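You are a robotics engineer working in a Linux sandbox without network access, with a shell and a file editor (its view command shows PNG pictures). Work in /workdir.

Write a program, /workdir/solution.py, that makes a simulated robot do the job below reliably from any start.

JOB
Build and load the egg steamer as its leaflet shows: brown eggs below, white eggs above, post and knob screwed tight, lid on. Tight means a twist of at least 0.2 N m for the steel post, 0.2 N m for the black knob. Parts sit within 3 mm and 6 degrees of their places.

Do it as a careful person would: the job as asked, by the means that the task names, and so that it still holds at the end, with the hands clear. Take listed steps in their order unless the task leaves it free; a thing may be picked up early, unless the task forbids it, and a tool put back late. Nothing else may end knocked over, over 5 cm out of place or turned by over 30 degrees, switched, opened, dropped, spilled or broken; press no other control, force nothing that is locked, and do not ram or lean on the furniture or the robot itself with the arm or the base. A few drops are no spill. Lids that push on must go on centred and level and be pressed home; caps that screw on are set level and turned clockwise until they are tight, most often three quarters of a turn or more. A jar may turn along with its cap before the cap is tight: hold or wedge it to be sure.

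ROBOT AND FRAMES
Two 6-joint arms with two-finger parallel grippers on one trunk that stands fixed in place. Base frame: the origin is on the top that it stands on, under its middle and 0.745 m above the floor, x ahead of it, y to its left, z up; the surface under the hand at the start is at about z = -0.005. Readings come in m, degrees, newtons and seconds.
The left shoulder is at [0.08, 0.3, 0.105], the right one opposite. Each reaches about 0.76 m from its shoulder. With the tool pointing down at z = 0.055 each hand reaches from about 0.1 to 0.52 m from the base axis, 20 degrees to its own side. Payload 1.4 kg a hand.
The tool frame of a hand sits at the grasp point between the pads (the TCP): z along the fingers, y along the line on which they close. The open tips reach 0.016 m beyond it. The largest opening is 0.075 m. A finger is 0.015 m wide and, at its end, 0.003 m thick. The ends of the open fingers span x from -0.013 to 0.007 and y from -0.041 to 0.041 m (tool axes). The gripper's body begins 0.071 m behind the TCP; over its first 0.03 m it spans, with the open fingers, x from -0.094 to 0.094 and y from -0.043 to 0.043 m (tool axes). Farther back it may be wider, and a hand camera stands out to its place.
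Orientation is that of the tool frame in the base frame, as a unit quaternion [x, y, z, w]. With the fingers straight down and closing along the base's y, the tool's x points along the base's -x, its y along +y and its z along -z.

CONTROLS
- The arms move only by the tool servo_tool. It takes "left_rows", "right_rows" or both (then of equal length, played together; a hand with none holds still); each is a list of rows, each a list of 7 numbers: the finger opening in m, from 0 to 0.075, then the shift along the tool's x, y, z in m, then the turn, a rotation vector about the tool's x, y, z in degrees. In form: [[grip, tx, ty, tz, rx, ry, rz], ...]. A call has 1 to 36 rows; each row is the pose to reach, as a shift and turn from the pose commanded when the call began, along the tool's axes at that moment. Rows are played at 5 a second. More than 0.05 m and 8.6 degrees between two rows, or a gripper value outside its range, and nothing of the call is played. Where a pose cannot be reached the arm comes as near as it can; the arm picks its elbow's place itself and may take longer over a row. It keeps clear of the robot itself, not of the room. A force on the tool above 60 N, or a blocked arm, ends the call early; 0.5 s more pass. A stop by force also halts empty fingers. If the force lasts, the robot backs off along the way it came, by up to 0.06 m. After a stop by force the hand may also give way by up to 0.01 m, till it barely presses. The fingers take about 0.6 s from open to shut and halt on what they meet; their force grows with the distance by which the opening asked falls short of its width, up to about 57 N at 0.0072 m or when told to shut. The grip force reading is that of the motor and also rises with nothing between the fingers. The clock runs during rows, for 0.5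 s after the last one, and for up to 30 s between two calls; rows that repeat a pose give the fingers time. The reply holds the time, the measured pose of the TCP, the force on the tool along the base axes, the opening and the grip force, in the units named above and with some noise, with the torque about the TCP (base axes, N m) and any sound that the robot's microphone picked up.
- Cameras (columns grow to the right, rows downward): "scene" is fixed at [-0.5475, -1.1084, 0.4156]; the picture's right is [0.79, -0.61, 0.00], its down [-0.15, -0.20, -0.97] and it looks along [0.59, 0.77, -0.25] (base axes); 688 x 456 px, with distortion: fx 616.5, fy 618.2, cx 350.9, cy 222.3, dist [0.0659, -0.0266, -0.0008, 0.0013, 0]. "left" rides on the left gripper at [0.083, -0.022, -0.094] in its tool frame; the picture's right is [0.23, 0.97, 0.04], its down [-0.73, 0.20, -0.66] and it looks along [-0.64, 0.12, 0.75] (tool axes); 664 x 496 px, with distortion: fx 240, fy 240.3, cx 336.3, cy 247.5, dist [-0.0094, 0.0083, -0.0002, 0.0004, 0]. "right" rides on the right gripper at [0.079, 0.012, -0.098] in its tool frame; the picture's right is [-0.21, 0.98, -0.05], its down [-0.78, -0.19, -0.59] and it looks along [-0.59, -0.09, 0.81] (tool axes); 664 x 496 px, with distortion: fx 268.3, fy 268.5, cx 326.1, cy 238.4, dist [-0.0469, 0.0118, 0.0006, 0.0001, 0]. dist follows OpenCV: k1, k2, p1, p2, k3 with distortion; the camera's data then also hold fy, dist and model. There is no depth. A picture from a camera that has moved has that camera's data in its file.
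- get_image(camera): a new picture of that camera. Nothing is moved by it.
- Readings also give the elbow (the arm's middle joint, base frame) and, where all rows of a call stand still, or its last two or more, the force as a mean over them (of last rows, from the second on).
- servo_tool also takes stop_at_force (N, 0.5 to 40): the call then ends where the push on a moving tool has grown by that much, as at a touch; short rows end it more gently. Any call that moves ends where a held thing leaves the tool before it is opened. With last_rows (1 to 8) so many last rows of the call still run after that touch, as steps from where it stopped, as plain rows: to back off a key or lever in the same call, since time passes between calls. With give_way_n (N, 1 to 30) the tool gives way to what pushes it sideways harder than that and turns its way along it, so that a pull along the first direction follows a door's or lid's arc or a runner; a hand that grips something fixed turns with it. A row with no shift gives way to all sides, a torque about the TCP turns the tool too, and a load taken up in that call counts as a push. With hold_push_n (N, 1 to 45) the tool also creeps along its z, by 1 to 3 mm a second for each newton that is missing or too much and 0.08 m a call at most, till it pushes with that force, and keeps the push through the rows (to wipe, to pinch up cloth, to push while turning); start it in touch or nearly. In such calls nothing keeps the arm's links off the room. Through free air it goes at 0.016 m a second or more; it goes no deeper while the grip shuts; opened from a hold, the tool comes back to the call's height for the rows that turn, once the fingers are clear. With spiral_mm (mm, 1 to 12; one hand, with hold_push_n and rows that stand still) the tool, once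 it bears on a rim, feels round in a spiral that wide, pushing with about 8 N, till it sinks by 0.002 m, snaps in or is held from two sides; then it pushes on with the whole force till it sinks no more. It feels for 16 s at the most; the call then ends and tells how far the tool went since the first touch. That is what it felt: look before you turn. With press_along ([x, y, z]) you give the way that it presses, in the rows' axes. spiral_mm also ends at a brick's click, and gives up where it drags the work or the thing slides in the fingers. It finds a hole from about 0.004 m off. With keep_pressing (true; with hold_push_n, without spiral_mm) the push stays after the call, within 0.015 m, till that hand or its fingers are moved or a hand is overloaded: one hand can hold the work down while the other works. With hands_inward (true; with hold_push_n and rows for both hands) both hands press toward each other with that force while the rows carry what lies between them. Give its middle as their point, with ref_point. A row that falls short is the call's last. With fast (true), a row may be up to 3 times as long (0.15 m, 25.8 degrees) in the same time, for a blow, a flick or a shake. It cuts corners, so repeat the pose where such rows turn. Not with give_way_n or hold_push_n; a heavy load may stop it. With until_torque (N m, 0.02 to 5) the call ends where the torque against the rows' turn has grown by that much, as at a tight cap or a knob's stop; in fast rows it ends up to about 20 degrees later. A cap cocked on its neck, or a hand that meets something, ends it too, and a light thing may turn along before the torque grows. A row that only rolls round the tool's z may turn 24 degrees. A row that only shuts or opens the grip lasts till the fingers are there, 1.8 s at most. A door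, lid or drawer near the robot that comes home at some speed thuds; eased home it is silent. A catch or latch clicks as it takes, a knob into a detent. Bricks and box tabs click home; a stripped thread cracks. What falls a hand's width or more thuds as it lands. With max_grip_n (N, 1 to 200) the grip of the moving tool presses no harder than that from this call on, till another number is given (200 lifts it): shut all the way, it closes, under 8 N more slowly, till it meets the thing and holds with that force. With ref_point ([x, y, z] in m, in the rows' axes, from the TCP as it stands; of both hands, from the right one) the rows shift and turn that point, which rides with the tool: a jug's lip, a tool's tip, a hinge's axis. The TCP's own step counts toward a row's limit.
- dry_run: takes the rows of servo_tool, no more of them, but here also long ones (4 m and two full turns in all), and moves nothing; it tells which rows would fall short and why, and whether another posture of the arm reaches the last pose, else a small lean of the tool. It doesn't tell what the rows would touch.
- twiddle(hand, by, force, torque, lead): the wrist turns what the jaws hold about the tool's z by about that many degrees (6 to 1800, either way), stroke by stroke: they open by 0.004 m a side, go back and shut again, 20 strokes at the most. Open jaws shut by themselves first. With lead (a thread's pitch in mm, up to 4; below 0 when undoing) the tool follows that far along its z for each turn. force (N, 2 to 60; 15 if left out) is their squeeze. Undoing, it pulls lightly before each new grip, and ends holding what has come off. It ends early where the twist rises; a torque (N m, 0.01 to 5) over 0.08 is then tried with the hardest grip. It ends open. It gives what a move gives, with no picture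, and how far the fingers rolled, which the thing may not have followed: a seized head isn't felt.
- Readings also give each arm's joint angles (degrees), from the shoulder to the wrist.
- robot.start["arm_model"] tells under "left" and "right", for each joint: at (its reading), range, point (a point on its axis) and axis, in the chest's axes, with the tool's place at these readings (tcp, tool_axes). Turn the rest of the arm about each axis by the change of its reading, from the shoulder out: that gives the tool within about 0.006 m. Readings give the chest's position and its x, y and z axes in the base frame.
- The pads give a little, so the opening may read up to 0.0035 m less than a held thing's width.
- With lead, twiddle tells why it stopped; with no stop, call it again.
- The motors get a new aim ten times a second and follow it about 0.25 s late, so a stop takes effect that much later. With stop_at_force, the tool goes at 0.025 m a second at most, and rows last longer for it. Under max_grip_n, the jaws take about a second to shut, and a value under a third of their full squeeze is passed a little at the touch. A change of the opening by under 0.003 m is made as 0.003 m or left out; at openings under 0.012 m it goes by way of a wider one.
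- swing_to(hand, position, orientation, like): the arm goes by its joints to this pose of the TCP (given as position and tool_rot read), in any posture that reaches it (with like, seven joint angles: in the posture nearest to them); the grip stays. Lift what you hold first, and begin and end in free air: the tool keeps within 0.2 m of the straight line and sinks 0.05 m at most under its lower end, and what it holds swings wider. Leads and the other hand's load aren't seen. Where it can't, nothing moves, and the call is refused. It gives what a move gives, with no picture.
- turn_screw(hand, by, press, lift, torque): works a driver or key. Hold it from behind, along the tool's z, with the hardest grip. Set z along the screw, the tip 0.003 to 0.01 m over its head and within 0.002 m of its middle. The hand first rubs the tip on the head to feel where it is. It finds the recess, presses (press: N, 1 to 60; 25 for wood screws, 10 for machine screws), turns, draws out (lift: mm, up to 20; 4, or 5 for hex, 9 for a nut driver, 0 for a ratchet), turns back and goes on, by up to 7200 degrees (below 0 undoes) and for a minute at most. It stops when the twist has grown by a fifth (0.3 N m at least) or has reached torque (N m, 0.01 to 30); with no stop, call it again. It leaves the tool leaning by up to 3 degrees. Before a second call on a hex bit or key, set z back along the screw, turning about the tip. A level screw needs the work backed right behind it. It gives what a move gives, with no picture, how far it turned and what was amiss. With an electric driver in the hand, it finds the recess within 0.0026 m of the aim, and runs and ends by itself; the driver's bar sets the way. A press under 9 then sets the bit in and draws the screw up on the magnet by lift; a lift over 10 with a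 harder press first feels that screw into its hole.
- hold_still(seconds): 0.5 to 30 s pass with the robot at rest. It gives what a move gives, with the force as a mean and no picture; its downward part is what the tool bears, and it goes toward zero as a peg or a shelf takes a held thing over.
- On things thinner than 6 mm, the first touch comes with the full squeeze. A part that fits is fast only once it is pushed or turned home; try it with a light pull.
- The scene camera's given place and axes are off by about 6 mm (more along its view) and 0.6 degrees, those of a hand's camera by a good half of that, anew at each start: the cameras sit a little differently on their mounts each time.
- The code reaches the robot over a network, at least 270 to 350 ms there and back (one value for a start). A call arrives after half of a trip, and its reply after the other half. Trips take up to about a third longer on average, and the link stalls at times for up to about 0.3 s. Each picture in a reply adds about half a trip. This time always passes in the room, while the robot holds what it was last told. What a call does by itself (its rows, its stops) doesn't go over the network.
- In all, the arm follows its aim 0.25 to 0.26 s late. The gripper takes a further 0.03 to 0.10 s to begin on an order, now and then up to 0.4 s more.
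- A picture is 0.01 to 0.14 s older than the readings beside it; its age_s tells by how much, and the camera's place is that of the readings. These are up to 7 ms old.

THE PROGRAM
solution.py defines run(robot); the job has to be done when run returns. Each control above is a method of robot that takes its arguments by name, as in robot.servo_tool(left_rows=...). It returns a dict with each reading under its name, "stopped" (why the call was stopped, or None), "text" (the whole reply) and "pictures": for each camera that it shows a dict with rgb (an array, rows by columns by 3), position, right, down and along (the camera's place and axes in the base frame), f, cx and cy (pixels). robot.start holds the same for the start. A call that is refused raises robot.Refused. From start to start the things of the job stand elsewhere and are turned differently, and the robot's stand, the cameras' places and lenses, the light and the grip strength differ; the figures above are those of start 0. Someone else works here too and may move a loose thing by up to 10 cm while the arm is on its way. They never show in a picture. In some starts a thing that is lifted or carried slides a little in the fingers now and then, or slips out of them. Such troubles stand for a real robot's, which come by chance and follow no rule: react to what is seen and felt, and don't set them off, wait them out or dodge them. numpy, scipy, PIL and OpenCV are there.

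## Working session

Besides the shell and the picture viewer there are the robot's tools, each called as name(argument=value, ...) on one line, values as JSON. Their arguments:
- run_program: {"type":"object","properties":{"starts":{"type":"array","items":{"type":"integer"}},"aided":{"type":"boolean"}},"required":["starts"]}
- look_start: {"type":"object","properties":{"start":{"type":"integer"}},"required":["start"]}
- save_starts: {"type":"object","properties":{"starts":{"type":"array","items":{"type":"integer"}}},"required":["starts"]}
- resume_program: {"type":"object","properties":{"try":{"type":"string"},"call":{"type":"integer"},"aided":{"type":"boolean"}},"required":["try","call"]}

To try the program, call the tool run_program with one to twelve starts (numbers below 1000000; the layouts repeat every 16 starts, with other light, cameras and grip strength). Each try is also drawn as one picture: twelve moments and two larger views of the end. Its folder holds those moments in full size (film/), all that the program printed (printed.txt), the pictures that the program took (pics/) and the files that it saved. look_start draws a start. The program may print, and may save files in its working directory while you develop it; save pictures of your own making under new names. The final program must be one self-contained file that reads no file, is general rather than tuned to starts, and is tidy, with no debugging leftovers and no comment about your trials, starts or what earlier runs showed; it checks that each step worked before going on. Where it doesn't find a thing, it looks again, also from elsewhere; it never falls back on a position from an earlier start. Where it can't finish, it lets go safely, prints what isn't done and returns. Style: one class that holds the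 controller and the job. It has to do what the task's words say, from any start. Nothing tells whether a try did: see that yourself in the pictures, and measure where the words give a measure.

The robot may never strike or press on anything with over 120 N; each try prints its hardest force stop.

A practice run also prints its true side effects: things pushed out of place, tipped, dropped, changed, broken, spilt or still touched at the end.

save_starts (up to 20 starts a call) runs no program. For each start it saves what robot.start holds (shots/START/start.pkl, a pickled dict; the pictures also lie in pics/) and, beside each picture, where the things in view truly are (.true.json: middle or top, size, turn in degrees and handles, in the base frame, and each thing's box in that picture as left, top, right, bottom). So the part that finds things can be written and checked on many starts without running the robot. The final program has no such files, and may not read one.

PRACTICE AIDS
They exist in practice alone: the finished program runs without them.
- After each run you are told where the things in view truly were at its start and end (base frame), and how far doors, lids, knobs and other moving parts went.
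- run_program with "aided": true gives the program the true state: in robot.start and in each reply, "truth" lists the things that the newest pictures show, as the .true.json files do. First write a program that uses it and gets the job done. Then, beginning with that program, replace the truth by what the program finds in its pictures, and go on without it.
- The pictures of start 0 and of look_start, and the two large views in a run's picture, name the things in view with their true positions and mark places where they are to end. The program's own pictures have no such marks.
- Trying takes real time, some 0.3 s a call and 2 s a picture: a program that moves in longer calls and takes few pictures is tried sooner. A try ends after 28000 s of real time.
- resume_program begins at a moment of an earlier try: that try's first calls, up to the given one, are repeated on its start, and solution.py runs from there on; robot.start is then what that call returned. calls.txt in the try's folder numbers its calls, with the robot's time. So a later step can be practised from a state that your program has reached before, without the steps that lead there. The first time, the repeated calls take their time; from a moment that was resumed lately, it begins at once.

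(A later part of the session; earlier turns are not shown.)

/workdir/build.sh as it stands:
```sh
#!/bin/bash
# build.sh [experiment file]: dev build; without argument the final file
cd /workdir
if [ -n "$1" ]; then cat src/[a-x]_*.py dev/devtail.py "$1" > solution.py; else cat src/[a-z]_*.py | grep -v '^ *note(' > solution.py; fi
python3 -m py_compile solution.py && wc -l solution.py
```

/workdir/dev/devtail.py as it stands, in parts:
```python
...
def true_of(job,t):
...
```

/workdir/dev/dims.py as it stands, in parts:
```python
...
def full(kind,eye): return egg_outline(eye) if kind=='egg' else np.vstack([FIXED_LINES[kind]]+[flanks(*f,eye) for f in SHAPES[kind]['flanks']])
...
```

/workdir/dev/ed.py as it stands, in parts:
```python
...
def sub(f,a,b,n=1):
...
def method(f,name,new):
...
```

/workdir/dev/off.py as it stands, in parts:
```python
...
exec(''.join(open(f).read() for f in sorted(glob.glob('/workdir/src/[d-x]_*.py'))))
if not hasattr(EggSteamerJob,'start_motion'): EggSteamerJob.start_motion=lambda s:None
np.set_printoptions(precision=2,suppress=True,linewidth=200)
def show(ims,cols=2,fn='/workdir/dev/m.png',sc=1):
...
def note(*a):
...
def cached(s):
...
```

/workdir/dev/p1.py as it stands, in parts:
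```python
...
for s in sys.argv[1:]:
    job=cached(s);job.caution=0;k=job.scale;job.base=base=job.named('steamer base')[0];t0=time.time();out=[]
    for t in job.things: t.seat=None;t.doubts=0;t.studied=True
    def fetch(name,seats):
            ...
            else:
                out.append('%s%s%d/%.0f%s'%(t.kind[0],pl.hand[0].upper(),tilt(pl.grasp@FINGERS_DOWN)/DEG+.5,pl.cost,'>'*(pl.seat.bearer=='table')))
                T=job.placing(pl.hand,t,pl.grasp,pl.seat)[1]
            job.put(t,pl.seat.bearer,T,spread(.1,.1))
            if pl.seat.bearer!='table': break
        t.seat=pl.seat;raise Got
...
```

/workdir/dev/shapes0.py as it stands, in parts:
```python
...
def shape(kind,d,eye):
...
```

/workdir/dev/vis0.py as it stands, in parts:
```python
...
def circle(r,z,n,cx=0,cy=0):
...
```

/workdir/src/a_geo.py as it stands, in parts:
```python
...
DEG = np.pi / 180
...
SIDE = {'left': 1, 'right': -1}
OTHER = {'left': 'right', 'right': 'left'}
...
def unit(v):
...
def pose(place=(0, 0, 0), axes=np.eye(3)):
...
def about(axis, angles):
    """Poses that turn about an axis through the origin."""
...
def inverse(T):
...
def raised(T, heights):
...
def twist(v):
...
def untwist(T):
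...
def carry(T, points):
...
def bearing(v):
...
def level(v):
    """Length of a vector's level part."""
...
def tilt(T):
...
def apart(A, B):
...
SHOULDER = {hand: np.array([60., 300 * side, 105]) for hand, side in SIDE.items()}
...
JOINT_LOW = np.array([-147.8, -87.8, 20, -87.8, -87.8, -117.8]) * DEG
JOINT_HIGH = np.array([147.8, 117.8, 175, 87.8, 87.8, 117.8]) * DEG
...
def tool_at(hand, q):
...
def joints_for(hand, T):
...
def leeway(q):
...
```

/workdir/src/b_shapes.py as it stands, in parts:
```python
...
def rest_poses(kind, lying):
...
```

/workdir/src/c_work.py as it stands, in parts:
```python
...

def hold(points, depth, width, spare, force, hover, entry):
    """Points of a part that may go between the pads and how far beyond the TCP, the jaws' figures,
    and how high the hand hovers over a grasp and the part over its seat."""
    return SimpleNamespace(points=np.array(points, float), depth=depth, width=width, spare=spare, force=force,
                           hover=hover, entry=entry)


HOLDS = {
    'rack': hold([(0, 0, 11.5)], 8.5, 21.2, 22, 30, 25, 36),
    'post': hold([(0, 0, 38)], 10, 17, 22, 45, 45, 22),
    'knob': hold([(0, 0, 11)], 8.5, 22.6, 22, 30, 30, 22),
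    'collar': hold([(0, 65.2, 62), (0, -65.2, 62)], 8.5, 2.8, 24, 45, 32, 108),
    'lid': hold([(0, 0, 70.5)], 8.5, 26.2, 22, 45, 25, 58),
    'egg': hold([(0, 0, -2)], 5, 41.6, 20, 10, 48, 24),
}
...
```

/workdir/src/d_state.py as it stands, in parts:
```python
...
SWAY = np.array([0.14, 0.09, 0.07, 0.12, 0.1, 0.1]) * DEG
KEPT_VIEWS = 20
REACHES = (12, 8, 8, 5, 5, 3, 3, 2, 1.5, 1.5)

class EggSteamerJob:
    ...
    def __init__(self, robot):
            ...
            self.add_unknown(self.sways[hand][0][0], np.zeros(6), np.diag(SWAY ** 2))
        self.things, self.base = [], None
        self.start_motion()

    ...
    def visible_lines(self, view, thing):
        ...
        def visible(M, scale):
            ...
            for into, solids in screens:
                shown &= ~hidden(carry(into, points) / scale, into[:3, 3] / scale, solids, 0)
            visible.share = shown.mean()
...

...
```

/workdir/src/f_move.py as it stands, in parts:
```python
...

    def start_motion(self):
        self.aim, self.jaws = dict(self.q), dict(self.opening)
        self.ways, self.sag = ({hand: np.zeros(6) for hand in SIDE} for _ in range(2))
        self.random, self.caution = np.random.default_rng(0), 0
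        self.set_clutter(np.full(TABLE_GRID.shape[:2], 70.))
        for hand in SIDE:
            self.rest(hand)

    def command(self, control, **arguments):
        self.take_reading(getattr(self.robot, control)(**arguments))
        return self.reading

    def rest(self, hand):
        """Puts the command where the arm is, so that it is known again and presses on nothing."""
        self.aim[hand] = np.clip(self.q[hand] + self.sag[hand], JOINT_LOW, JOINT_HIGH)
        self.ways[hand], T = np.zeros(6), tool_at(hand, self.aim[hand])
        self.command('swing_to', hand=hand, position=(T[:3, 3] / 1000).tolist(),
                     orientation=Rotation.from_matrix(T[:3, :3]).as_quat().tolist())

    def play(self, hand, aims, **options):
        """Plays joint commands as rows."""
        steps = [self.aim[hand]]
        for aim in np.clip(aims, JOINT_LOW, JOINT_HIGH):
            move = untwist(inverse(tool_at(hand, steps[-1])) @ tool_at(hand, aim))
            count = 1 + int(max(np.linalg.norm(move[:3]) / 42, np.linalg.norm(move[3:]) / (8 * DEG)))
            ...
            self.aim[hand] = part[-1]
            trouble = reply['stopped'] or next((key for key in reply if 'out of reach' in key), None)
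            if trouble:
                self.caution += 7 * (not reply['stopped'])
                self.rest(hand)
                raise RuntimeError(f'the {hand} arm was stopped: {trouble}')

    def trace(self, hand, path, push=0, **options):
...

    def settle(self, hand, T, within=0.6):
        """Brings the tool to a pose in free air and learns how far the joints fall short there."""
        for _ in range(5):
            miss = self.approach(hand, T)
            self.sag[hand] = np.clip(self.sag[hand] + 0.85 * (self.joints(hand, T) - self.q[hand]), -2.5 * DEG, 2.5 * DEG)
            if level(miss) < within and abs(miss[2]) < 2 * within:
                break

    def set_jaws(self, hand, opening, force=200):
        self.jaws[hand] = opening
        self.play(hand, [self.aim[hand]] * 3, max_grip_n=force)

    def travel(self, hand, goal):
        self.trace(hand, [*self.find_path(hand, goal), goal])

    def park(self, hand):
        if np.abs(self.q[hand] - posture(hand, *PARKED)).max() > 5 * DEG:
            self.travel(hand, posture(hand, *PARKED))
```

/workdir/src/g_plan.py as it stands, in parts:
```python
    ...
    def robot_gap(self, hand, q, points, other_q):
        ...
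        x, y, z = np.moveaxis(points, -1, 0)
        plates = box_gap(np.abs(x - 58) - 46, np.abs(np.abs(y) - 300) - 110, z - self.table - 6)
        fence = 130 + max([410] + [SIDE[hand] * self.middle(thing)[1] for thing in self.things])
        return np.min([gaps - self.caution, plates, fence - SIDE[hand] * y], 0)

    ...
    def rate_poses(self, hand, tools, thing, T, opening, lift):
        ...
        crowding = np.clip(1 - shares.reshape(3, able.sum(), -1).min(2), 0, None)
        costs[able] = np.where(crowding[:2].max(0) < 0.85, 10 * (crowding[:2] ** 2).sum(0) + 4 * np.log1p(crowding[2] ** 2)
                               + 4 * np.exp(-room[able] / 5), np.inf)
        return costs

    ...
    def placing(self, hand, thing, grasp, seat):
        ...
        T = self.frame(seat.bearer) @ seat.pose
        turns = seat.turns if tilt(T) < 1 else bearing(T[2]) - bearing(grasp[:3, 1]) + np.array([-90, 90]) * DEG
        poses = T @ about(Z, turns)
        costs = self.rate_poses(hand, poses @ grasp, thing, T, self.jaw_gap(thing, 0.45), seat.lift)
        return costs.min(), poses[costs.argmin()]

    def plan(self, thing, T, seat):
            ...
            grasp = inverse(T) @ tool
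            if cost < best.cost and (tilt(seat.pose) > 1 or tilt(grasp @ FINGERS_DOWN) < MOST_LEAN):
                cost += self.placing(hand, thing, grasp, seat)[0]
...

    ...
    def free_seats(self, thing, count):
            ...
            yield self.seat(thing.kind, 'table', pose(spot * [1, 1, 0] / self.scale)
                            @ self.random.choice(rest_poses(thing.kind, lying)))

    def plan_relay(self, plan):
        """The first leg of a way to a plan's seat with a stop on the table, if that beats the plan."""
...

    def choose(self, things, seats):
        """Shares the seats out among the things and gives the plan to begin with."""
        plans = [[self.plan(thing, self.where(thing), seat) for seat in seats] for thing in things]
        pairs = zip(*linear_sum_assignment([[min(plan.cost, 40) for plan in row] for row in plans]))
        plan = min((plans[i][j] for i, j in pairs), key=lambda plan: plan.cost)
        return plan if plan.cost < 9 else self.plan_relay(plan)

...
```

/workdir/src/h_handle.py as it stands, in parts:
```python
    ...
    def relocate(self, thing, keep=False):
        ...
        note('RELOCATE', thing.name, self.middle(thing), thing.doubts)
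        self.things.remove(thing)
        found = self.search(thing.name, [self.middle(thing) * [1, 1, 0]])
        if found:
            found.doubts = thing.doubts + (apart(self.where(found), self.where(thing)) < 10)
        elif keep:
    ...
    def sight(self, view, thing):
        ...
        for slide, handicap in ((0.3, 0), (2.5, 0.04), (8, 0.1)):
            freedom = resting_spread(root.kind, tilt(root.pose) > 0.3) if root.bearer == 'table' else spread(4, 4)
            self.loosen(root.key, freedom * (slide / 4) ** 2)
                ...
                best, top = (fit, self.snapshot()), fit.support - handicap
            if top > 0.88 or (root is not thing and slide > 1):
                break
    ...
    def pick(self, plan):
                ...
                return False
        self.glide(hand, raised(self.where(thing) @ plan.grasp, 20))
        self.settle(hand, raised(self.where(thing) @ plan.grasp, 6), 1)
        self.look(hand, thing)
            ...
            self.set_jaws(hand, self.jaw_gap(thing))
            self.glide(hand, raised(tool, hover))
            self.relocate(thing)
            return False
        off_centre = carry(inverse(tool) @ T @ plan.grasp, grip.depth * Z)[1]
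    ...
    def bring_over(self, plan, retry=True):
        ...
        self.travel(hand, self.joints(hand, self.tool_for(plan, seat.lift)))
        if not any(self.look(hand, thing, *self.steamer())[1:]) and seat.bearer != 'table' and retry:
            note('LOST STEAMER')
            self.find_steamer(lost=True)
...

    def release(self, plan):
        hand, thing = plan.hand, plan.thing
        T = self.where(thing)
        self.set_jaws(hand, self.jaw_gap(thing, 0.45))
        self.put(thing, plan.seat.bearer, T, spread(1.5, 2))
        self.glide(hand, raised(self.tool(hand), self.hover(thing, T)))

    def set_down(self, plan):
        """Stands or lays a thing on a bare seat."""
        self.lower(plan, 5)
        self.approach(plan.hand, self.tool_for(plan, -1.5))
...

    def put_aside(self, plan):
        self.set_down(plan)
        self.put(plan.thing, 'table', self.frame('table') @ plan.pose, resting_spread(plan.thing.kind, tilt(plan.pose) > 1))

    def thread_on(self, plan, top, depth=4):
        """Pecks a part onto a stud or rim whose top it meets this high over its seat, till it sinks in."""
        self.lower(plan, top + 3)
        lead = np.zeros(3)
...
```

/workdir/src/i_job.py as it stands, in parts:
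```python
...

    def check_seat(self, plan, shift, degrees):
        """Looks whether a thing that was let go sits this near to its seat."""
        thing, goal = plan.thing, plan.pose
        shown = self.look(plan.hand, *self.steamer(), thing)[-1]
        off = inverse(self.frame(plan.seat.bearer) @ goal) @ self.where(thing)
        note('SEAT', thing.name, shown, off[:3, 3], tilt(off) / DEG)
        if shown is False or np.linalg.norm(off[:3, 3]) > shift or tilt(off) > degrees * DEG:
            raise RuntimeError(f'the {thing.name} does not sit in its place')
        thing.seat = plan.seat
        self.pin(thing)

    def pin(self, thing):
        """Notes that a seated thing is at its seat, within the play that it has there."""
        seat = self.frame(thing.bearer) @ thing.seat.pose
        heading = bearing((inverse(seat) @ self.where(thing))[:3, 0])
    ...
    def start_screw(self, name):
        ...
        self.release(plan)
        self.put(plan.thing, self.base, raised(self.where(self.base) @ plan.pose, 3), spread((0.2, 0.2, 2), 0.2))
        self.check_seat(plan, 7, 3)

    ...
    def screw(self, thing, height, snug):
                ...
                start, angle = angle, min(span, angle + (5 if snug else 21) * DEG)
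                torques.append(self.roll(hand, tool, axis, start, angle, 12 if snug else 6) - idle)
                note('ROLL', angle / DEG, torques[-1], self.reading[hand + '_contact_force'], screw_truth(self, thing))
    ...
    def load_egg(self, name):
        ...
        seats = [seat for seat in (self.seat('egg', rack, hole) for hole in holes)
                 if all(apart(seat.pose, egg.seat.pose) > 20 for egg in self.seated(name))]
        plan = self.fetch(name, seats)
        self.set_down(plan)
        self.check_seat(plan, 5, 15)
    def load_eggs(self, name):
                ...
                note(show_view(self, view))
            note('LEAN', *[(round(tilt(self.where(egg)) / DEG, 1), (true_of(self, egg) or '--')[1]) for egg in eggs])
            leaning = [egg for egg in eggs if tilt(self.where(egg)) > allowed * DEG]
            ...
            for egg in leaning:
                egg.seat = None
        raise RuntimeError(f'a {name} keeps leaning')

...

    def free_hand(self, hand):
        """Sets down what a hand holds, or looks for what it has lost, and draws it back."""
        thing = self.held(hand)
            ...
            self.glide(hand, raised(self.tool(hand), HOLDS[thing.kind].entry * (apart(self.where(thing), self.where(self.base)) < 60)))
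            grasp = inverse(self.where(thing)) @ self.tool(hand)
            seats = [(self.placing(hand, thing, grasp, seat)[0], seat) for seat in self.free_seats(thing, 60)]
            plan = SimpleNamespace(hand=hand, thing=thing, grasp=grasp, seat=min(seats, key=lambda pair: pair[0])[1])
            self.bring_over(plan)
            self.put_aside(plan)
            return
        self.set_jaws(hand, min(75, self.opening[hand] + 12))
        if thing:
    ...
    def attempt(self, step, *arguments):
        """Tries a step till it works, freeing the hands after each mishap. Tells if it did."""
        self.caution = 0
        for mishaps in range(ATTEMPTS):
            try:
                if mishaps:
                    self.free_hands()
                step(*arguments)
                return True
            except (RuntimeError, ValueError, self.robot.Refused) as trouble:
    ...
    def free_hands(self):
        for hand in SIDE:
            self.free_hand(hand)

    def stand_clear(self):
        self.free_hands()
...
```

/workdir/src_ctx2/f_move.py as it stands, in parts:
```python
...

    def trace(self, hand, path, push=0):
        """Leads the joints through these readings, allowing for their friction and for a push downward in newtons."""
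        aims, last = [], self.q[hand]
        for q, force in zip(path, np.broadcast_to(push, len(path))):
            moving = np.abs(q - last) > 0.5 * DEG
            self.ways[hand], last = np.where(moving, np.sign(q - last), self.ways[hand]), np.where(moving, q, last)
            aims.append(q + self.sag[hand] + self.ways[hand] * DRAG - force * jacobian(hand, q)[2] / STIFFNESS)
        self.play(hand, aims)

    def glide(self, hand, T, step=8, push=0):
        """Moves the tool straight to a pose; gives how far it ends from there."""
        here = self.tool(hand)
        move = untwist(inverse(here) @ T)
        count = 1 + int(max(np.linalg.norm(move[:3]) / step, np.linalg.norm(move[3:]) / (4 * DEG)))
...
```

View /workdir/dev/m.png

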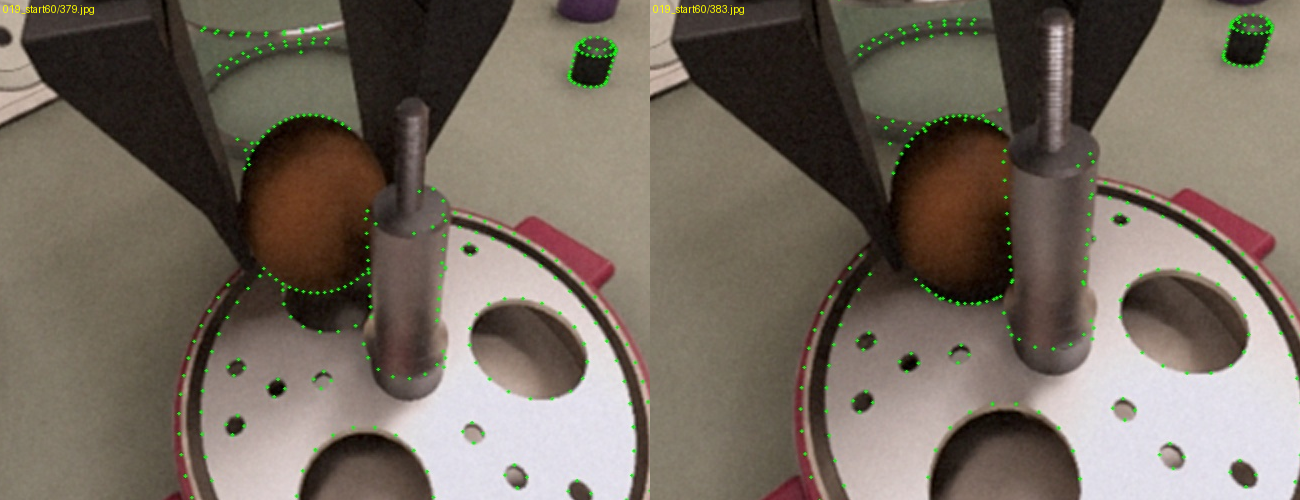

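```bash
cd /workdir; awk '$1>=558 && $1<=564' runs/019_start62/notes.txt | grep -E "sight|look|gripped" | cut -c1-150; PYTHONPATH=dev python3 - <<'E'
from ed import *
sub('g_',"""        plates = box_gap(np.abs(x - 58) - 46, np.abs(np.abs(y) - 300) - 110, z - self.table - 6)
""","""        feet = box_gap(np.abs(x - 58) - 48, np.abs(np.abs(y) - 300) - 112, z - 52) - 8
""")
sub('g_',"return np.min([gaps - self.caution, plates, fence - SIDE[hand] * y], 0)","return np.minimum(np.minimum(gaps, feet) - self.caution, fence - SIDE[hand] * y)")
sub('g_',"+ 4 * np.log1p(crowding[2] ** 2)\n                               + 4 * np.exp(-room[able] / 5), np.inf)\n",
"""+ 10 * np.log1p(crowding[2] ** 2)
                               + 4 * np.exp(-room[able] / 5), np.inf)
        for barred in self.barred[hand]:
            costs[able] += 12 * np.exp(-((q[::3] - barred) ** 2).sum(1) / (25 * DEG) ** 2)
""")
method('f_','start_motion','''
    def start_motion(self):
        self.aim, self.jaws, self.adrift = dict(self.q), dict(self.opening), {}
        self.ways, self.sag = ({hand: np.zeros(6) for hand in SIDE} for _ in range(2))
        self.random = np.random.default_rng(0)
        self.forget_mishaps()
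        self.set_clutter(np.full(TABLE_GRID.shape[:2], 70.))
        for hand in SIDE:
            self.rest(hand)

    def forget_mishaps(self):
        """Drops the extra distance kept from the robot's body and the postures that are shunned."""
        self.caution, self.barred = 0, {hand: [] for hand in SIDE}
''')
method('f_','rest','''
    def rest(self, hand):
        """Puts the command where the arm is, so that it is known again and presses on nothing."""
        self.aim[hand] = np.clip(self.q[hand] + self.sag[hand], JOINT_LOW, JOINT_HIGH)
        self.ways[hand], self.adrift[hand], T = np.zeros(6), False, tool_at(hand, self.aim[hand])
        try:
            self.command('swing_to', hand=hand, position=(T[:3, 3] / 1000).tolist(),
                         orientation=Rotation.from_matrix(T[:3, :3]).as_quat().tolist())
        except self.robot.Refused:
            note('ADRIFT')
            self.adrift[hand] = True
''')
sub('f_',"""            trouble = reply['stopped'] or next((key for key in reply if 'out of reach' in key), None)
            if trouble:
                self.caution += 7 * (not reply['stopped'])
                self.rest(hand)
                raise RuntimeError(f'the {hand} arm was stopped: {trouble}')
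""","""            trouble = reply['stopped'] or next((reply[key] for key in reply if 'out of reach' in key), None)
            if trouble:
                note('STOPPED', self.q[hand] / DEG, self.q[OTHER[hand]] / DEG)
                self.rest(hand)
                if reply['stopped'] or 'meet' in trouble or np.abs(self.q[hand] - part[-1]).max() > 12 * DEG:
                    self.caution += 5 * ('meet' in trouble)
                    self.give_up(hand, f'was stopped: {trouble}')

    def give_up(self, hand, reason):
        self.barred[hand].append(self.q[hand])
        raise RuntimeError(f'the {hand} hand {reason}')
""")
method('f_','trace','''
    def trace(self, hand, path, push=0):
        """Leads the joints through these readings, allowing for their friction, the load and a push downward in newtons."""
        aims, last, load = [], self.q[hand], self.held(hand)
        weight = HOLDS[load.kind].weight * self.scale ** 3 if load else 0
        centre = carry(inverse(self.tool(hand)), self.middle(load)) if load else np.zeros(3)
        for q in path:
            moving, J = np.abs(q - last) > 0.5 * DEG, jacobian(hand, q)
            self.ways[hand], last = np.where(moving, np.sign(q - last), self.ways[hand]), np.where(moving, q, last)
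            torques = (weight - push) * J[2] + weight * np.cross(tool_at(hand, q)[:3, :3] @ centre, Z) @ J[3:]
            aims.append(q + self.sag[hand] + self.ways[hand] * DRAG + torques / STIFFNESS)
        self.play(hand, aims)
''')
method('f_','settle','''
    def settle(self, hand, T, within=0.6):
        """Brings the tool to a pose in free air and learns how far the joints fall short there."""
        sag = self.sag[hand]
        for _ in range(5):
            miss = self.approach(hand, T)
            if miss[2] > 2.5 and self.reading[hand + '_contact_force'][2] > 8:
                self.sag[hand] = sag
                self.give_up(hand, 'touches something')
            self.sag[hand] = np.clip(self.sag[hand] + 0.85 * (self.joints(hand, T) - self.q[hand]), -2 * DEG, 2 * DEG)
            if level(miss) < within and abs(miss[2]) < 2 * within:
                break
''')
method('f_','travel','''
    def travel(self, hand, goal):
        self.trace(hand, [*self.find_path(hand, goal), goal])
        if self.adrift[hand]:
            self.rest(hand)
''')
sub('c_w',"force, hover, entry):","force, weight, hover, entry):")
sub('c_w',"the jaws' figures,\n    and how","the jaws' figures, the part's\n    rough weight in newtons, and how")
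sub('c_w',"hover=hover","weight=weight, hover=hover")
for a,w in (("30, 25, 36",.35),("45, 45, 22",.65),("30, 30, 22",.1),("45, 32, 108",1.25),("45, 25, 58",1.25),("10, 48, 24",.5)): sub('c_w',a,a.replace(', ',f', {w}, ',1))
sub('h_',"""        self.glide(hand, raised(self.where(thing) @ plan.grasp, 20))
""","""        self.settle(hand, raised(self.where(thing) @ plan.grasp, hover), 2.5)
        self.glide(hand, raised(self.where(thing) @ plan.grasp, 20))
""")
sub('h_',"""            self.glide(hand, raised(tool, hover))
            self.relocate(thing)
""","""            self.barred[hand].append(self.q[hand])
            self.glide(hand, raised(tool, hover))
            self.relocate(thing)
""")
method('h_','release','''
    def release(self, plan):
        """Takes the strain off the arm, lets go and rises."""
        hand, thing, T = plan.hand, plan.thing, self.where(plan.thing)
        self.put(thing, plan.seat.bearer, T, spread(1.5, 2))
        self.ways[hand] = np.zeros(6)
        self.trace(hand, [self.q[hand]])
        self.set_jaws(hand, self.jaw_gap(thing, loosely=True))
        self.glide(hand, raised(self.tool(hand), self.hover(thing, T)))
''')
method('g_','jaw_gap','''
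    def jaw_gap(self, thing, loosely=False):
        """The opening with which to close in on a thing, or just to let it loose."""
        grip = HOLDS[thing.kind]
        return min(75, grip.width * self.scale + grip.spare * (0.5 if loosely and thing.kind == 'egg' else 1))
''')
sub('g_',"self.jaw_gap(thing, 0.45)","self.jaw_gap(thing, loosely=True)")
sub('d_',"solids, 0)","solids, -1)")
sub('h_',"if root.bearer == 'table' else spread(4, 4)","if root.bearer == 'table' else SLIDE_IN_HAND")
sub('h_',"if top > 0.88 or (root is not thing and slide > 1):","if top > (0.88 if root.bearer == 'table' else 0.8) or (root is not thing and EXTENT[thing.kind] < 50 and slide > 1):")
sub('d_',"KEPT_VIEWS = 20\n","SLIDE_IN_HAND = spread((4, 0.8, 4), 4)\nKEPT_VIEWS = 20\n")
sub('h_',"""        if not any(self.look(hand, thing, *self.steamer())[1:]) and seat.bearer != 'table' and retry:
""","""        shown = self.look(hand, thing, *self.steamer())[1:]
        if retry and False in shown and True not in shown:
""")
# relay stops
method('g_','seat','''
    def seat(self, kind, bearer, T, turns=YAWS, final=True):
        """A place for a part: its pose at scale 1 on the table or another part, and how it may be turned there."""
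        return SimpleNamespace(bearer=bearer, pose=pose(T[:3, 3] * self.scale, T[:3, :3]), turns=turns, final=final,
                               lift=(25 if bearer == 'table' else HOLDS[kind].entry) * self.scale)
''')
sub('g_',"@ self.random.choice(rest_poses(thing.kind, lying)))","@ self.random.choice(rest_poses(thing.kind, lying)), final=False)")
sub('g_',"seat.turns if tilt(T) < 1 else","seat.turns if tilt(T) < 0.3 else")
sub('g_',"(tilt(seat.pose) > 1 or","(tilt(seat.pose) > 0.3 or")
method('g_','plan_relay','''
    def stops(self, thing, seat):
        """Places, with their costs, where a thing may wait for a new grasp. An egg does best aslant in its own hole."""
        if thing.kind == 'egg':
            for slant, heading in itertools.product((35, 50, 65, 85), YAWS):
                T = pose(seat.pose[:3, 3] / self.scale) @ about(Z, heading) @ about(Y, slant * DEG)
                if T[:2, 2] @ unit(T[:2, 3]) > -0.6:
                    yield 1 + slant / 40, self.seat('egg', seat.bearer, T, final=False)
        for stop in self.free_seats(thing, 600):
            yield 16 if thing.kind == 'egg' else 4, stop

    def plan_relay(self, plan):
        """The first leg of a way to a plan's seat with a stop between, if that beats the plan."""
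        thing, best = plan.thing, plan
        if any(self.grasps(hand, thing, self.where(thing)) for hand in SIDE):
            for tried, (onward, stop) in enumerate(self.stops(thing, plan.seat)):
                if best.cost < max(onward, 3.5 + 0.04 * tried):
                    break
                onward += self.plan(thing, self.frame(stop.bearer) @ stop.pose, plan.seat).cost
                if onward < best.cost:
                    leg = self.plan(thing, self.where(thing), stop)
                    leg.cost += onward
                    best = leg if leg.cost < best.cost else best
        return best
''')
sub('g_',"return plan if plan.cost < 9 else self.plan_relay(plan)","return plan if plan.cost < 5 else self.plan_relay(plan)")
method('h_','fetch','''
    def next_plan(self, name, seats):
        loose = [thing for thing in self.named(name) if not thing.seat]
        loose = [thing for thing in loose if thing.bearer != 'table'] or loose or [self.search(name, self.search_spots)]
        if not loose[0]:
            raise RuntimeError(f'no {name} is to be seen')
        for thing in loose:
            self.study(thing)
        plan = self.choose(loose, seats)
        if not np.isfinite(plan.cost):
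            self.forget_mishaps()
            self.relocate(plan.thing, keep=True)
            raise RuntimeError(f'neither hand can take the {name}')
        return plan

    def fetch(self, name, seats):
        """Brings a part of this name over one of the seats, with a stop for a new grasp if need be."""
        for _ in range(12):
            if not any(map(self.held, SIDE)):
                self.errand = self.next_plan(name, seats)
                if not self.pick(self.errand):
                    continue
            self.bring_over(self.errand)
            if self.errand.seat.final:
                return self.errand
            self.put_aside(self.errand)
        raise RuntimeError(f'the {name} could not be picked up')
''')
method('h_','put_aside','''
    def put_aside(self, plan):
        self.set_down(plan)
        self.put(plan.thing, plan.seat.bearer, self.frame(plan.seat.bearer) @ plan.pose,
                 resting_spread(plan.thing.kind, tilt(plan.pose) > 0.3))
        plan.thing.studied = False
''')
sub('h_',"""        self.things.remove(thing)
        found = self.search(thing.name, [self.middle(thing) * [1, 1, 0]])
""","""        self.things.remove(thing)
        self.search_spots = [self.middle(thing) * [1, 1, 0]] + SEARCH_SPOTS
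        found = self.search(thing.name, self.search_spots[:1])
""")
sub('d_',"self.things, self.base = [], None","self.things, self.base, self.errand, self.latest, self.search_spots = [], None, None, None, SEARCH_SPOTS")
sub('i_',"""                 if all(apart(seat.pose, egg.seat.pose) > 20 for egg in self.seated(name))]
        plan = self.fetch(name, seats)
""","""                 if all(apart(seat.pose, egg.seat.pose) > 20 for egg in self.seated(name))]
        plan = self.fetch(name, seats)
""")
sub('g_',"""        plans = [[self.plan(thing, self.where(thing), seat) for seat in seats] for thing in things]
""","""        if things[0].bearer != 'table':
            things, seats = things[:1], [min(seats, key=lambda seat: apart(seat.pose, things[0].pose))]
        plans = [[self.plan(thing, self.where(thing), seat) for seat in seats] for thing in things]
""")
sub('i_',"                egg.seat = None\n","                egg.seat, egg.studied = None, True\n")
method('i_','check_seat','''
    def check_seat(self, plan, shift, degrees):
        """Looks whether a thing that was let go sits this near to its seat."""
        thing, seat = plan.thing, self.frame(plan.seat.bearer) @ plan.pose
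        T = pose((*seat[:2, 3], self.where(thing)[2, 3]), self.where(thing)[:3, :3])
        self.put(thing, thing.bearer, T, spread((0.5, 0.5, 1.5), 2))
        shown = self.look(plan.hand, *self.steamer(), thing)[-1]
        off = inverse(self.frame(plan.seat.bearer) @ plan.pose) @ self.where(thing)
        note('SEAT', thing.name, shown, off[:3, 3], tilt(off) / DEG)
        if shown is False or np.linalg.norm(off[:3, 3]) > shift or tilt(off) > degrees * DEG:
            raise RuntimeError(f'the {thing.name} does not sit in its place')
        thing.seat = plan.seat
        self.pin(thing)
''')
sub('i_',"""        self.put(plan.thing, self.base, raised(self.where(self.base) @ plan.pose, 3), spread((0.2, 0.2, 2), 0.2))
        self.check_seat(plan, 7, 3)""","""        self.check_seat(plan, 8, 4)""")
sub('i_',"12 if snug else 6)","12 + 1.2 * len(torques) if snug else 6)")
sub('i_',"def free_hand(self, hand):","def free_hand(self, hand, keep):")
sub('i_','"""Sets down what a hand holds, or looks','"""Lifts what a hand holds and, unless it is kept, sets it aside. Else looks')
sub('i_',"""            grasp = inverse(self.where(thing)) @ self.tool(hand)
            seats = [(self.placing(hand, thing, grasp, seat)[0], seat) for seat in self.free_seats(thing, 60)]
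            plan = SimpleNamespace(hand=hand, thing=thing, grasp=grasp, seat=min(seats, key=lambda pair: pair[0])[1])
            self.bring_over(plan)
            self.put_aside(plan)
            return
""","""            if not keep:
                grasp = inverse(self.where(thing)) @ self.tool(hand)
                seat = min(self.free_seats(thing, 60), key=lambda seat: self.placing(hand, thing, grasp, seat)[0])
                self.errand = SimpleNamespace(hand=hand, thing=thing, grasp=grasp, seat=seat)
                self.bring_over(self.errand)
                self.put_aside(self.errand)
            return
""")
sub('i_',"""        self.caution = 0
        for mishaps""","""        self.forget_mishaps()
        for mishaps""")
sub('i_',"""                if mishaps:
                    self.free_hands()
""","""                for hand in SIDE if mishaps else ():
                    self.free_hand(hand, keep=mishaps % 3)
""")
method('i_','free_hands','')
sub('i_',"""        self.free_hands()
        for hand in SIDE:
            self.park(hand)""","""        for hand in SIDE:
            self.free_hand(hand, keep=False)
        for hand in SIDE:
            self.park(hand)""")
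sub('i_',"(round(tilt(self.where(egg)) / DEG, 1), (true_of(self, egg) or '--')[1])","'%.1f/%s' % (tilt(self.where(egg)) / DEG, (true_of(self, egg) or '--')[1])")
sub('/workdir/dev/p1.py',"job.caution=0;","job.forget_mishaps();")
sub('/workdir/dev/p1.py',"'>'*(pl.seat.bearer=='table')","'' if pl.seat.final else '>T' if pl.seat.bearer=='table' else '>%d'%(tilt(pl.seat.pose)/DEG+.5)")
sub('/workdir/dev/p1.py',"if pl.seat.bearer!='table': break","if pl.seat.final: break")
E
export OMP_NUM_THREADS=1 OPENBLAS_NUM_THREADS=1; cd dev; (timeout 560 python3 p1.py 0 1 2 3 4 5 7 31 > /tmp/a 2>&1 & timeout 560 python3 p1.py 8 9 10 11 12 13 14 >/tmp/b 2>&1; wait); cat /tmp/a /tmp/b
```

```text
561  sight black knob 0.30 0.57 1.00 1.12
561  sight black knob 2.50 0.57 1.00 0.38
561  sight black knob 8 0.57 1.00 0.22
561 look left [None]
563  sight black knob 0.30 0.60 1.00 2.10
563  sight black knob 2.50 0.58 1.00 0.56
563  sight black knob 8 0.58 1.00 0.22
563 look left [None]
 0 rL16/0 pR90/5>T pR60/0 (r168) (r168) eR8/0 eL24/0 eR32/1 cR32/0 rR16/1 kR16/0 (r168) (r168) eR16/0 eL24/0 eR16/0 lR32/0 9s
 1 rR8/0 pR60/0 (r168) (r168) eR8/0 eR8/0 eR16/1 cR32/0 rR24/0 kR24/0 (r119) (r168) eL24/0 eR24/0 eL40/2 lR40/1 8s
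 2 rL8/0 pR64/0 (l168) (l168) eL8/0 eL24/0 eL16/3 cR32/0 rL24/0 kL25/0 (l144) (l168) eL16/0 eL24/0 eL0/8 lL32/0 15s
 3 rR8/0 pR110/4>T pR64/0 (r168) (r168) eL8/0 eL8/0 eL24/0 cR24/0 rL24/0 kR25/0 (r168) (r168) eL16/0 eL24/0 eR34/4 lR32/0 9s
 4 rR8/0 pR64/0 (r168) (r144) eR8/0 eR24/0 eL24/2 cR32/0 rL32/0 kR24/0 (r96) (r96) eL24/0 eR24/0 eL32/0 lR40/0 8s
 5 rR8/0 pR110/11>T pR64/0 (r168) (r168) eR8/0 eR46/1 eL16/1 cR24/0 rR24/0 kR16/0 (r168) (r168) eR16/0 eR16/0 eL24/0 lR32/0 21s
 7 rL8/0 pR64/0 (l168) (l168) eL8/0 eL8/0 eR16/0 cL32/0 rR24/0 kR24/0 (l119) (l119) eL16/0 eL24/0 eL16/3 lR32/0 7s
31 rL16/0 pR60/2 (l168) (l168) eL8/0 e--[0, 0] e--[0, 0] cR32/0 rR24/0 kR24/0 (l96) (l119) eL24/0 eL16/0 eL42/17 lL32/0 86s
 8 rR8/0 pR90/5>T pR64/0 (r168) (r168) eR0/0 eL24/0 eL75/16>65 eR34/0 cR24/0 rL24/0 kR16/0 (r168) (r168) eR24/0 eL16/0 eL70/6>35 eL64/3 lR32/0 22s
 9 rL8/0 pR64/1 (l168) (l168) eL8/0 eL8/0 eL24/0 cR32/0 rL16/0 kR24/0 (l119) (l144) eL16/0 eL16/0 e--[0, 0] lR32/0 7s
10 rR8/0 pR90/4>T pR60/0 (r168) (r168) eL24/0 eR40/1 eR8/6 cR32/0 rR24/0 kR24/0 (r168) (r168) eR24/0 eL40/1 eR24/5 lR40/1 21s
11 rL8/0 pR40/0 (l168) (l168) eL8/0 eL24/0 eL0/4 cL32/0 rL24/0 kL16/0 (l168) (l168) eL16/0 eL16/0 eL16/0 lL32/0 6s
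12 rR8/0 pR90/17>T pL90/7>T pL58/3 (r96) (r96) eR8/0 eR0/0 eR24/1 cR40/1 rR0/4 kR24/1 (r48) (r48) eR16/0 eR24/1 eR32/2 lR40/1 34s
13 rR8/0 pR110/5>T pR64/1 (r168) (r168) eR8/0 eR8/0 eR24/0 cR32/0 rR24/0 kR16/0 (r168) (r168) eR16/0 eR24/0 eL32/0 lR40/1 9s
14 rL8/0 pR90/4>T pL60/0 (l168) (l168) eL8/0 eL8/0 eL25/1 cL32/0 rL40/1 kL40/1 (l168) (l168) eL16/0 eL24/0 eL110/12>35 eL58/1 lL40/1 11s
```

```bash
cd /workdir/dev; export OMP_NUM_THREADS=1 OPENBLAS_NUM_THREADS=1; python3 - <<'E'
from off import *
for s in (0,1,2,3,4,5,6,7,8,9,10,11,12,13,14,31):
  job=cached(s);job.forget_mishaps()
  for t in job.things:
    if t.kind in('base','post'): continue
    G={h:min([c for c,g in job.grasps(h,t,job.where(t))]+[99]) for h in SIDE}
    if min(G.values())>1.5: print(s,t.name,job.middle(t).astype(int),int(tilt(job.where(t))/DEG),{h:round(float(c),1) for h,c in G.items()})
E
cat > dry.py <<'E'
from off import *
import re
j=cached(7);j.forget_mishaps();j.tool=lambda h,q:tool_at(h,q);j.middle=lambda t:np.array([0,-900,0])
def gap(h,T):
    q=joints_for(h,T)[None];p,r=j.body(h,q,60)
    gp=(j.robot_gap(h,q,p,posture(OTHER[h],*PARKED))-r)[0];k=gp.argmin();return gp[k],k-len(r),p[0,k]
R=[]
D,j.mount=pickle.load(open('../runs/020_start53/dry.pkl','rb'))
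for x,y,yaw,q,t in D:
    g=re.search(r'row 2: ([^;]*); short by ([\d.]+) m',t);short=float(g[2])*1000 if g else 0
    if 'row 1:' not in t: R.append((short>0,*gap('right',raised(tool_at('right',q[1]),short))))
D,j.mount=pickle.load(open('../runs/018_start7/dry.pkl','rb'))
for h,T0,m,t in D:
    g=re.search(r'short by ([\d.]+) m',t);short=float(g[1])*1000 if g else 0
    if not g or 'meet' in t: R.append((short>0,*gap(h,T0@twist(m*(1-short/np.linalg.norm(m[:3]))))))
def zone(k,p): return ('arm' if k>=-6 else 'cam' if k>=-9 else 'mot' if k>=-12 else 'grip','mast' if abs(p[1])<135 else 'ped', 'lo' if p[2]<70 else 'hi')
import collections
Zs=collections.defaultdict(lambda:([],[]))
for s,g,k,p in R: Zs[zone(k,p)][int(s)].append(g)
for z in sorted(Zs): print(z,'stops',len(Zs[z][1]),np.percentile(Zs[z][1] or [0],[0,25,50,75,100]).round(),'free min',np.sort(Zs[z][0])[:3].round())
E
python3 dry.py
```

```text
2 brown egg [195 309  25] 1 {'left': 3.1, 'right': 99.0}
3 white egg [ 139 -258   22] 0 {'left': 99.0, 'right': 2.5}
9 white egg [ 36 165  29] 1 {'left': 99.0, 'right': 99.0}
10 brown egg [  46 -158   25] 0 {'left': 99.0, 'right': 5.9}
14 white egg [504 342  20] 95 {'left': 6.7, 'right': 99.0}
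31 brown egg [119 220  21] 1 {'left': 99.0, 'right': 99.0}
31 brown egg [ 24 173  21] 0 {'left': 99.0, 'right': 99.0}
31 white egg [149 343  21] 1 {'left': 14.6, 'right': 99.0}
('arm', 'mast', 'hi') stops 9 [-31. -30. -19. -15.  -3.] free min [-25. -11.  -4.]
('arm', 'ped', 'hi') stops 0 [0. 0. 0. 0. 0.] free min [-6.]
('cam', 'mast', 'hi') stops 15 [-36. -34. -29. -27. -20.] free min [-12.  -9.  -2.]
('cam', 'ped', 'hi') stops 89 [-24. -19. -16. -11.   2.] free min [-21. -12.  -9.]
('grip', 'mast', 'hi') stops 69 [-27. -16. -13.  -9.  -2.] free min [-21. -16. -15.]
('grip', 'mast', 'lo') stops 12 [-13. -10.  -6.  -3.  -0.] free min [-7. -3. -3.]
('grip', 'ped', 'hi') stops 69 [-2. 10. 11. 12. 17.] free min [ 6.  7. 10.]
('grip', 'ped', 'lo') stops 44 [-13.  -3.  -1.  -0.   7.] free min [-12. -12. -12.]
('mot', 'mast', 'hi') stops 0 [0. 0. 0. 0. 0.] free min [-27.]
```

```bash
cd /workdir; cat > dev/x5.py <<'E'
def experiment(robot):
    job=EggSteamerJob(robot);D=[];h='left';rng=np.random.default_rng(2)
    job.park('right')
    for P,c,n0 in(((85,220,170,0,0),(30,165),70),((85,220,170,70,0),(30,165),50),((85,220,170,-70,0),(30,165),50),((50,220,170,0,0),(122,215),60),((50,220,170,70,0),(122,215),60),((50,220,170,-70,0),(122,215),60),((-25,220,170,0,0),(150,343),40),((-25,220,170,70,0),(150,343),40),((-25,220,170,-70,0),(150,343),40)):
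        try: job.travel(h,posture(h,*P))
        except RuntimeError as e: print(P,e)
        T0=tool_at(h,job.aim[h]);n=0
        for _ in range(20000):
            d=np.r_[c+rng.uniform(-16,16,2),0]-SHOULDER[h]
            F=(-bearing(d)/DEG,level(d),10,P[3]+rng.uniform(-45,45),rng.uniform(-45,35))
            q=posture(h,*F);T=tool_at(h,q);U=raised(T,70)
            if leeway(q)<1 or leeway(joints_for(h,U))<1: continue
            M=[untwist(inverse(T0)@a) for a in (U,T)];w=rng.choice([.048,.062])
            r=robot.r.dry_run(**{h+'_rows':[[w,*(m[:3]/1000),*(m[3:]/DEG)] for m in M]})
            D.append((T0,M,w,r['text']));n+=1
            if n>=n0: break
    pickle.dump((D,job.mount),open('dry.pkl','wb'))
E
./build.sh dev/x5.py
```

```text
1972 solution.py
```

run_program(starts=[31], aided=true)

```text
start 31: the program ran to its end; ended at 233 s after 482 calls; force stops 0; side effects: none; picture: runs/021_start31/film.png
truly, at the start (base frame, m): steamer base middle [0.302, 0.018, 0.022], turned -100.0 degrees; egg rack middle [0.21, -0.15, 0.0], turned -5.0 degrees; glass collar middle [0.434, -0.16, 0.032], turned -174.0 degrees; egg rack middle [0.517, 0.375, 0.0], turned 160.0 degrees; glass lid middle [0.464, 0.033, 0.033], turned 87.0 degrees; brown egg middle [0.145, 0.119, 0.02], turned -137.0 degrees; brown egg middle [0.121, 0.221, 0.02], turned 169.0 degrees; brown egg middle [0.026, 0.174, 0.02], turned 146.0 degrees; white egg middle [0.431, 0.191, 0.02], turned 167.0 degrees; white egg middle [0.166, 0.025, 0.02], turned 148.0 degrees; white egg middle [0.151, 0.343, 0.02], turned 96.0 degrees; steel post middle [0.312, -0.325, 0.002], turned 135.0 degrees; black knob middle [0.191, -0.244, 0.005], turned 131.0 degrees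; egg holder middle [0.289, 0.293, 0.0], turned -96.0 degrees; purple topping pot middle [0.324, -0.494, 0.017], turned 75.0 degrees; yellow topping pot middle [0.192, -0.396, 0.017], turned 124.0 degrees
truly, at the end (base frame, m): steamer base middle [0.302, 0.018, 0.022], turned -100.0 degrees; egg rack middle [0.21, -0.15, 0.0], turned -5.0 degrees; glass collar middle [0.434, -0.16, 0.032], turned -174.0 degrees; egg rack middle [0.517, 0.375, 0.0], turned 160.0 degrees; glass lid middle [0.464, 0.033, 0.033], turned 87.0 degrees; brown egg middle [0.145, 0.119, 0.02], turned -137.0 degrees; brown egg middle [0.121, 0.221, 0.02], turned 169.0 degrees; brown egg middle [0.026, 0.174, 0.02], turned 146.0 degrees; white egg middle [0.431, 0.191, 0.02], turned 167.0 degrees; white egg middle [0.166, 0.025, 0.02], turned 148.0 degrees; white egg middle [0.151, 0.343, 0.02], turned 96.0 degrees; steel post middle [0.312, -0.325, 0.002], turned 135.0 degrees; black knob middle [0.191, -0.244, 0.005], turned 131.0 degrees; egg holder middle [0.289, 0.293, 0.0], turned -96.0 degrees; yellow topping pot middle [0.192, -0.396, 0.017], turned 124.0 degrees; red topping pot middle [0.216, -0.517, 0.017], turned 86.0 degrees
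```

```bash
cd /workdir/dev; python3 - <<'E'
import pickle,re,collections
D,m=pickle.load(open('../runs/021_start31/dry.pkl','rb'))
print(len(D));
for k,v in collections.Counter(re.sub(r'[-\d.]{3,}','N',d[3]) for d in D).most_common(8): print(v,k[:420])
E
```

```text
470
121 left hand would fall short: row 1, 2 (row 1: the arm would meet the robot's body; short by N m and N degrees; no clear posture reaches the last pose from here)
109 left hand would fall short: row 2 (row 2: the arm would meet the robot's body; short by N m and N degrees; no clear posture reaches the last pose from here; it does with the tool turned by [N, N, N] degrees about the base axes)
98 left hand would fall short: row 1, 2 (row 1: the arm would meet the robot's body; short by N m and N degrees; no clear posture reaches the last pose from here; it does with the tool turned by [N, N, N] degrees about the base axes)
66 left hand would fall short: row 2 (row 2: the arm would meet the robot's body; short by N m and N degrees; no clear posture reaches the last pose from here)
40 every row is in reach
16 left hand would fall short: row 1, 2 (row 1: the arm would meet the robot's body; short by N m and N degrees; another posture of the arm reaches the last pose)
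11 left hand would fall short: row 2 (row 2: the arm would meet the robot's body; short by N m and N degrees; another posture of the arm reaches the last pose)
4 left hand would fall short: row 1 (row 1: joint 4 at its end (1 is at the shoulder); short by N m and N degrees; another posture of the arm reaches the last pose)
```

```bash
cd /workdir/dev; cat > dry2.py <<'E'
from off import *
import re
from scipy.optimize import least_squares
S=[]
D,mount=pickle.load(open('../runs/021_start31/dry.pkl','rb'))
for T0,M,w,t in D:
    g=re.search(r'\(row (\d): ([^;]*); short by ([\d.]+) m',t)
    if g and 'meet' not in t: continue
    if g and g[1]=='1': T=T0@twist(M[0]*(1-1000*float(g[3])/np.linalg.norm(M[0][:3])))
    else: T=raised(T0@twist(M[1]),1000*float(g[3]) if g else 0)
    S.append(('left',T,w*1000,mount['left'],int(g[1]) if g else 0))
D,mount=pickle.load(open('../runs/020_start53/dry.pkl','rb'))
for x,y,yaw,q,t in D:
    g=re.search(r'row 2: ([^;]*); short by ([\d.]+) m',t);short=float(g[2])*1000 if g else 0
    if 'row 1:' not in t: S.append(('right',raised(tool_at('right',q[1]),short),60,mount['right'],2*(short>0)))
j=cached(7);j.tool=lambda h,q:tool_at(h,q)
def pts(s,w=None):
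    j.mount={s[0]:s[3]};q=joints_for(s[0],s[1])[None];p,r=j.body(s[0],q,w or s[2]);p=p[0]*[1,SIDE[s[0]],1];return p,r
if __name__=='__main__':
  for W in(None,75):
    A=[s for s in S if s[4]==2];P=np.array([pts(s,W)[0] for s in A]);r=pts(A[0])[1]
    def gaps(a,P=P):
        x,y,z=np.moveaxis(P,-1,0)
        return box_gap(np.maximum(a[0]-x,x-a[1]),np.abs(y-300)-a[2],z-a[3])-r-a[4]
    a=least_squares(lambda a:gaps(a).min(1),[10,106,112,52,8],loss='cauchy',f_scale=1.5).x
    G=gaps(a);g=G.min(1);k=G.argmin(1);print(W,a,np.histogram(g,[-99,-12,-8,-5,-3,-1,1,3,5,8,12,99])[0])
    B=gripper_balls(0,np.zeros(3))
    for kk in sorted(set(k)):
        if (k==kk).sum()>3: print('  ',kk,B[kk].round() if kk<len(B) else '',(k==kk).sum(),np.percentile(g[k==kk],[0,25,50,75,100]).round(1))
    print('free',np.sort(gaps(a,np.array([pts(s,W)[0] for s in S if not s[4]])).min(1))[:12])
E
python3 dry2.py
```

```text
None [ 21.65 115.96 106.45  43.31  18.41] [23 13 17 18 37 68 43 27  9 15 43]
   0 [ 0.  2. 14.  2.] 101 [-11.5  -2.4  -0.4   2.6  42.4]
   1 [ 4.  2. 13.  2.] 28 [-18.6  -3.5   1.5   7.9  20.7]
   6 [6. 2. 8. 2.] 27 [-17.1   0.4   4.8  18.3  47.7]
   18 [  5.   3. -10.   3.] 6 [-18.7 -13.9 -11.   -3.   -0.6]
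   46 [ 0. -2. 14.  2.] 58 [-22.1  -0.7   0.6   2.4   7.6]
   47 [ 4. -2. 13.  2.] 28 [-31.3  -7.4  -0.2   4.5  20.7]
   52 [ 6. -2.  8.  2.] 25 [-23.5   1.7  11.9  23.1 125.7]
   56 [ 6. -2.  3.  2.] 4 [-22.8 -20.  -17.6 -15.1 -12.4]
free [-31.82 -27.79 -27.26 -24.59 -24.28 -24.13 -21.14 -21.03 -20.88 -20.65 -20.64 -19.98]
75 [  7.31 135.81 111.7   57.53   3.48] [25 15 14 18 35 74 37 24 11 21 39]
   0 [ 0.  2. 14.  2.] 104 [-22.4  -2.   -0.    2.4  15.1]
   1 [ 4.  2. 13.  2.] 21 [-13.9  -2.3  -0.3   2.2   8.8]
   6 [6. 2. 8. 2.] 36 [-15.7  -1.1   6.   15.8  55.8]
   14 [ 6.  2. -3.  2.] 5 [-28.  -25.5 -20.9 -13.5   1.7]
   26 [  2.   6. -27.   6.] 7 [-2.  -0.8 -0.2 38.9 59.5]
   30 [  0.   8. -38.   8.] 5 [-7.2 -7.2 -2.5  2.9 80.1]
   46 [ 0. -2. 14.  2.] 53 [-3.7  0.1  1.2  2.9  8.6]
   47 [ 4. -2. 13.  2.] 18 [-16.   -8.5  -3.3  -0.3  22.7]
   52 [ 6. -2.  8.  2.] 31 [-12.2   0.7  10.3  17.2 112.7]
   64 [  5.  -3. -10.   3.] 4 [-14.1 -13.2 -12.6  -2.2  28.4]
free [-34.77 -30.62 -30.27 -26.93 -25.94 -25.94 -25.64 -23.79 -23.75 -23.22 -22.85 -22.59]
```

```bash
cd /workdir/dev; cat > dry3.py <<'E'
from dry2 import *
ims=[]
for W in(None,75):
  for zz in((-10,15),(15,35),(35,55),(55,80),(80,130)):
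    im=np.full((420,330,3),255,np.uint8)
    for s in S:
        if s[4]==1: continue
        p,r=pts(s,W)
        for c,rr in zip(p,r):
          for dz in(0,):
            d=max(zz[0]-c[2],c[2]-zz[1],0)
            if d<rr: cv2.circle(im,(int((c[0]+40)*1.3*16),int((c[1]-90)*1.1*16)),int(np.sqrt(rr*rr-d*d)*1.1*16),(0,0,0) if s[4] else (0,120,0),-1,cv2.LINE_AA,4)
    f=lambda x,y:(int((x+40)*1.3),int((y-90)*1.1))
    cv2.rectangle(im,f(12,190),f(104,410),(255,0,0));cv2.putText(im,f'{W} {zz}',(5,410),0,.5,(0,0,255));ims.append(im)
show(ims,5)
E
python3 dry3.py
```

```text
(no output)
```

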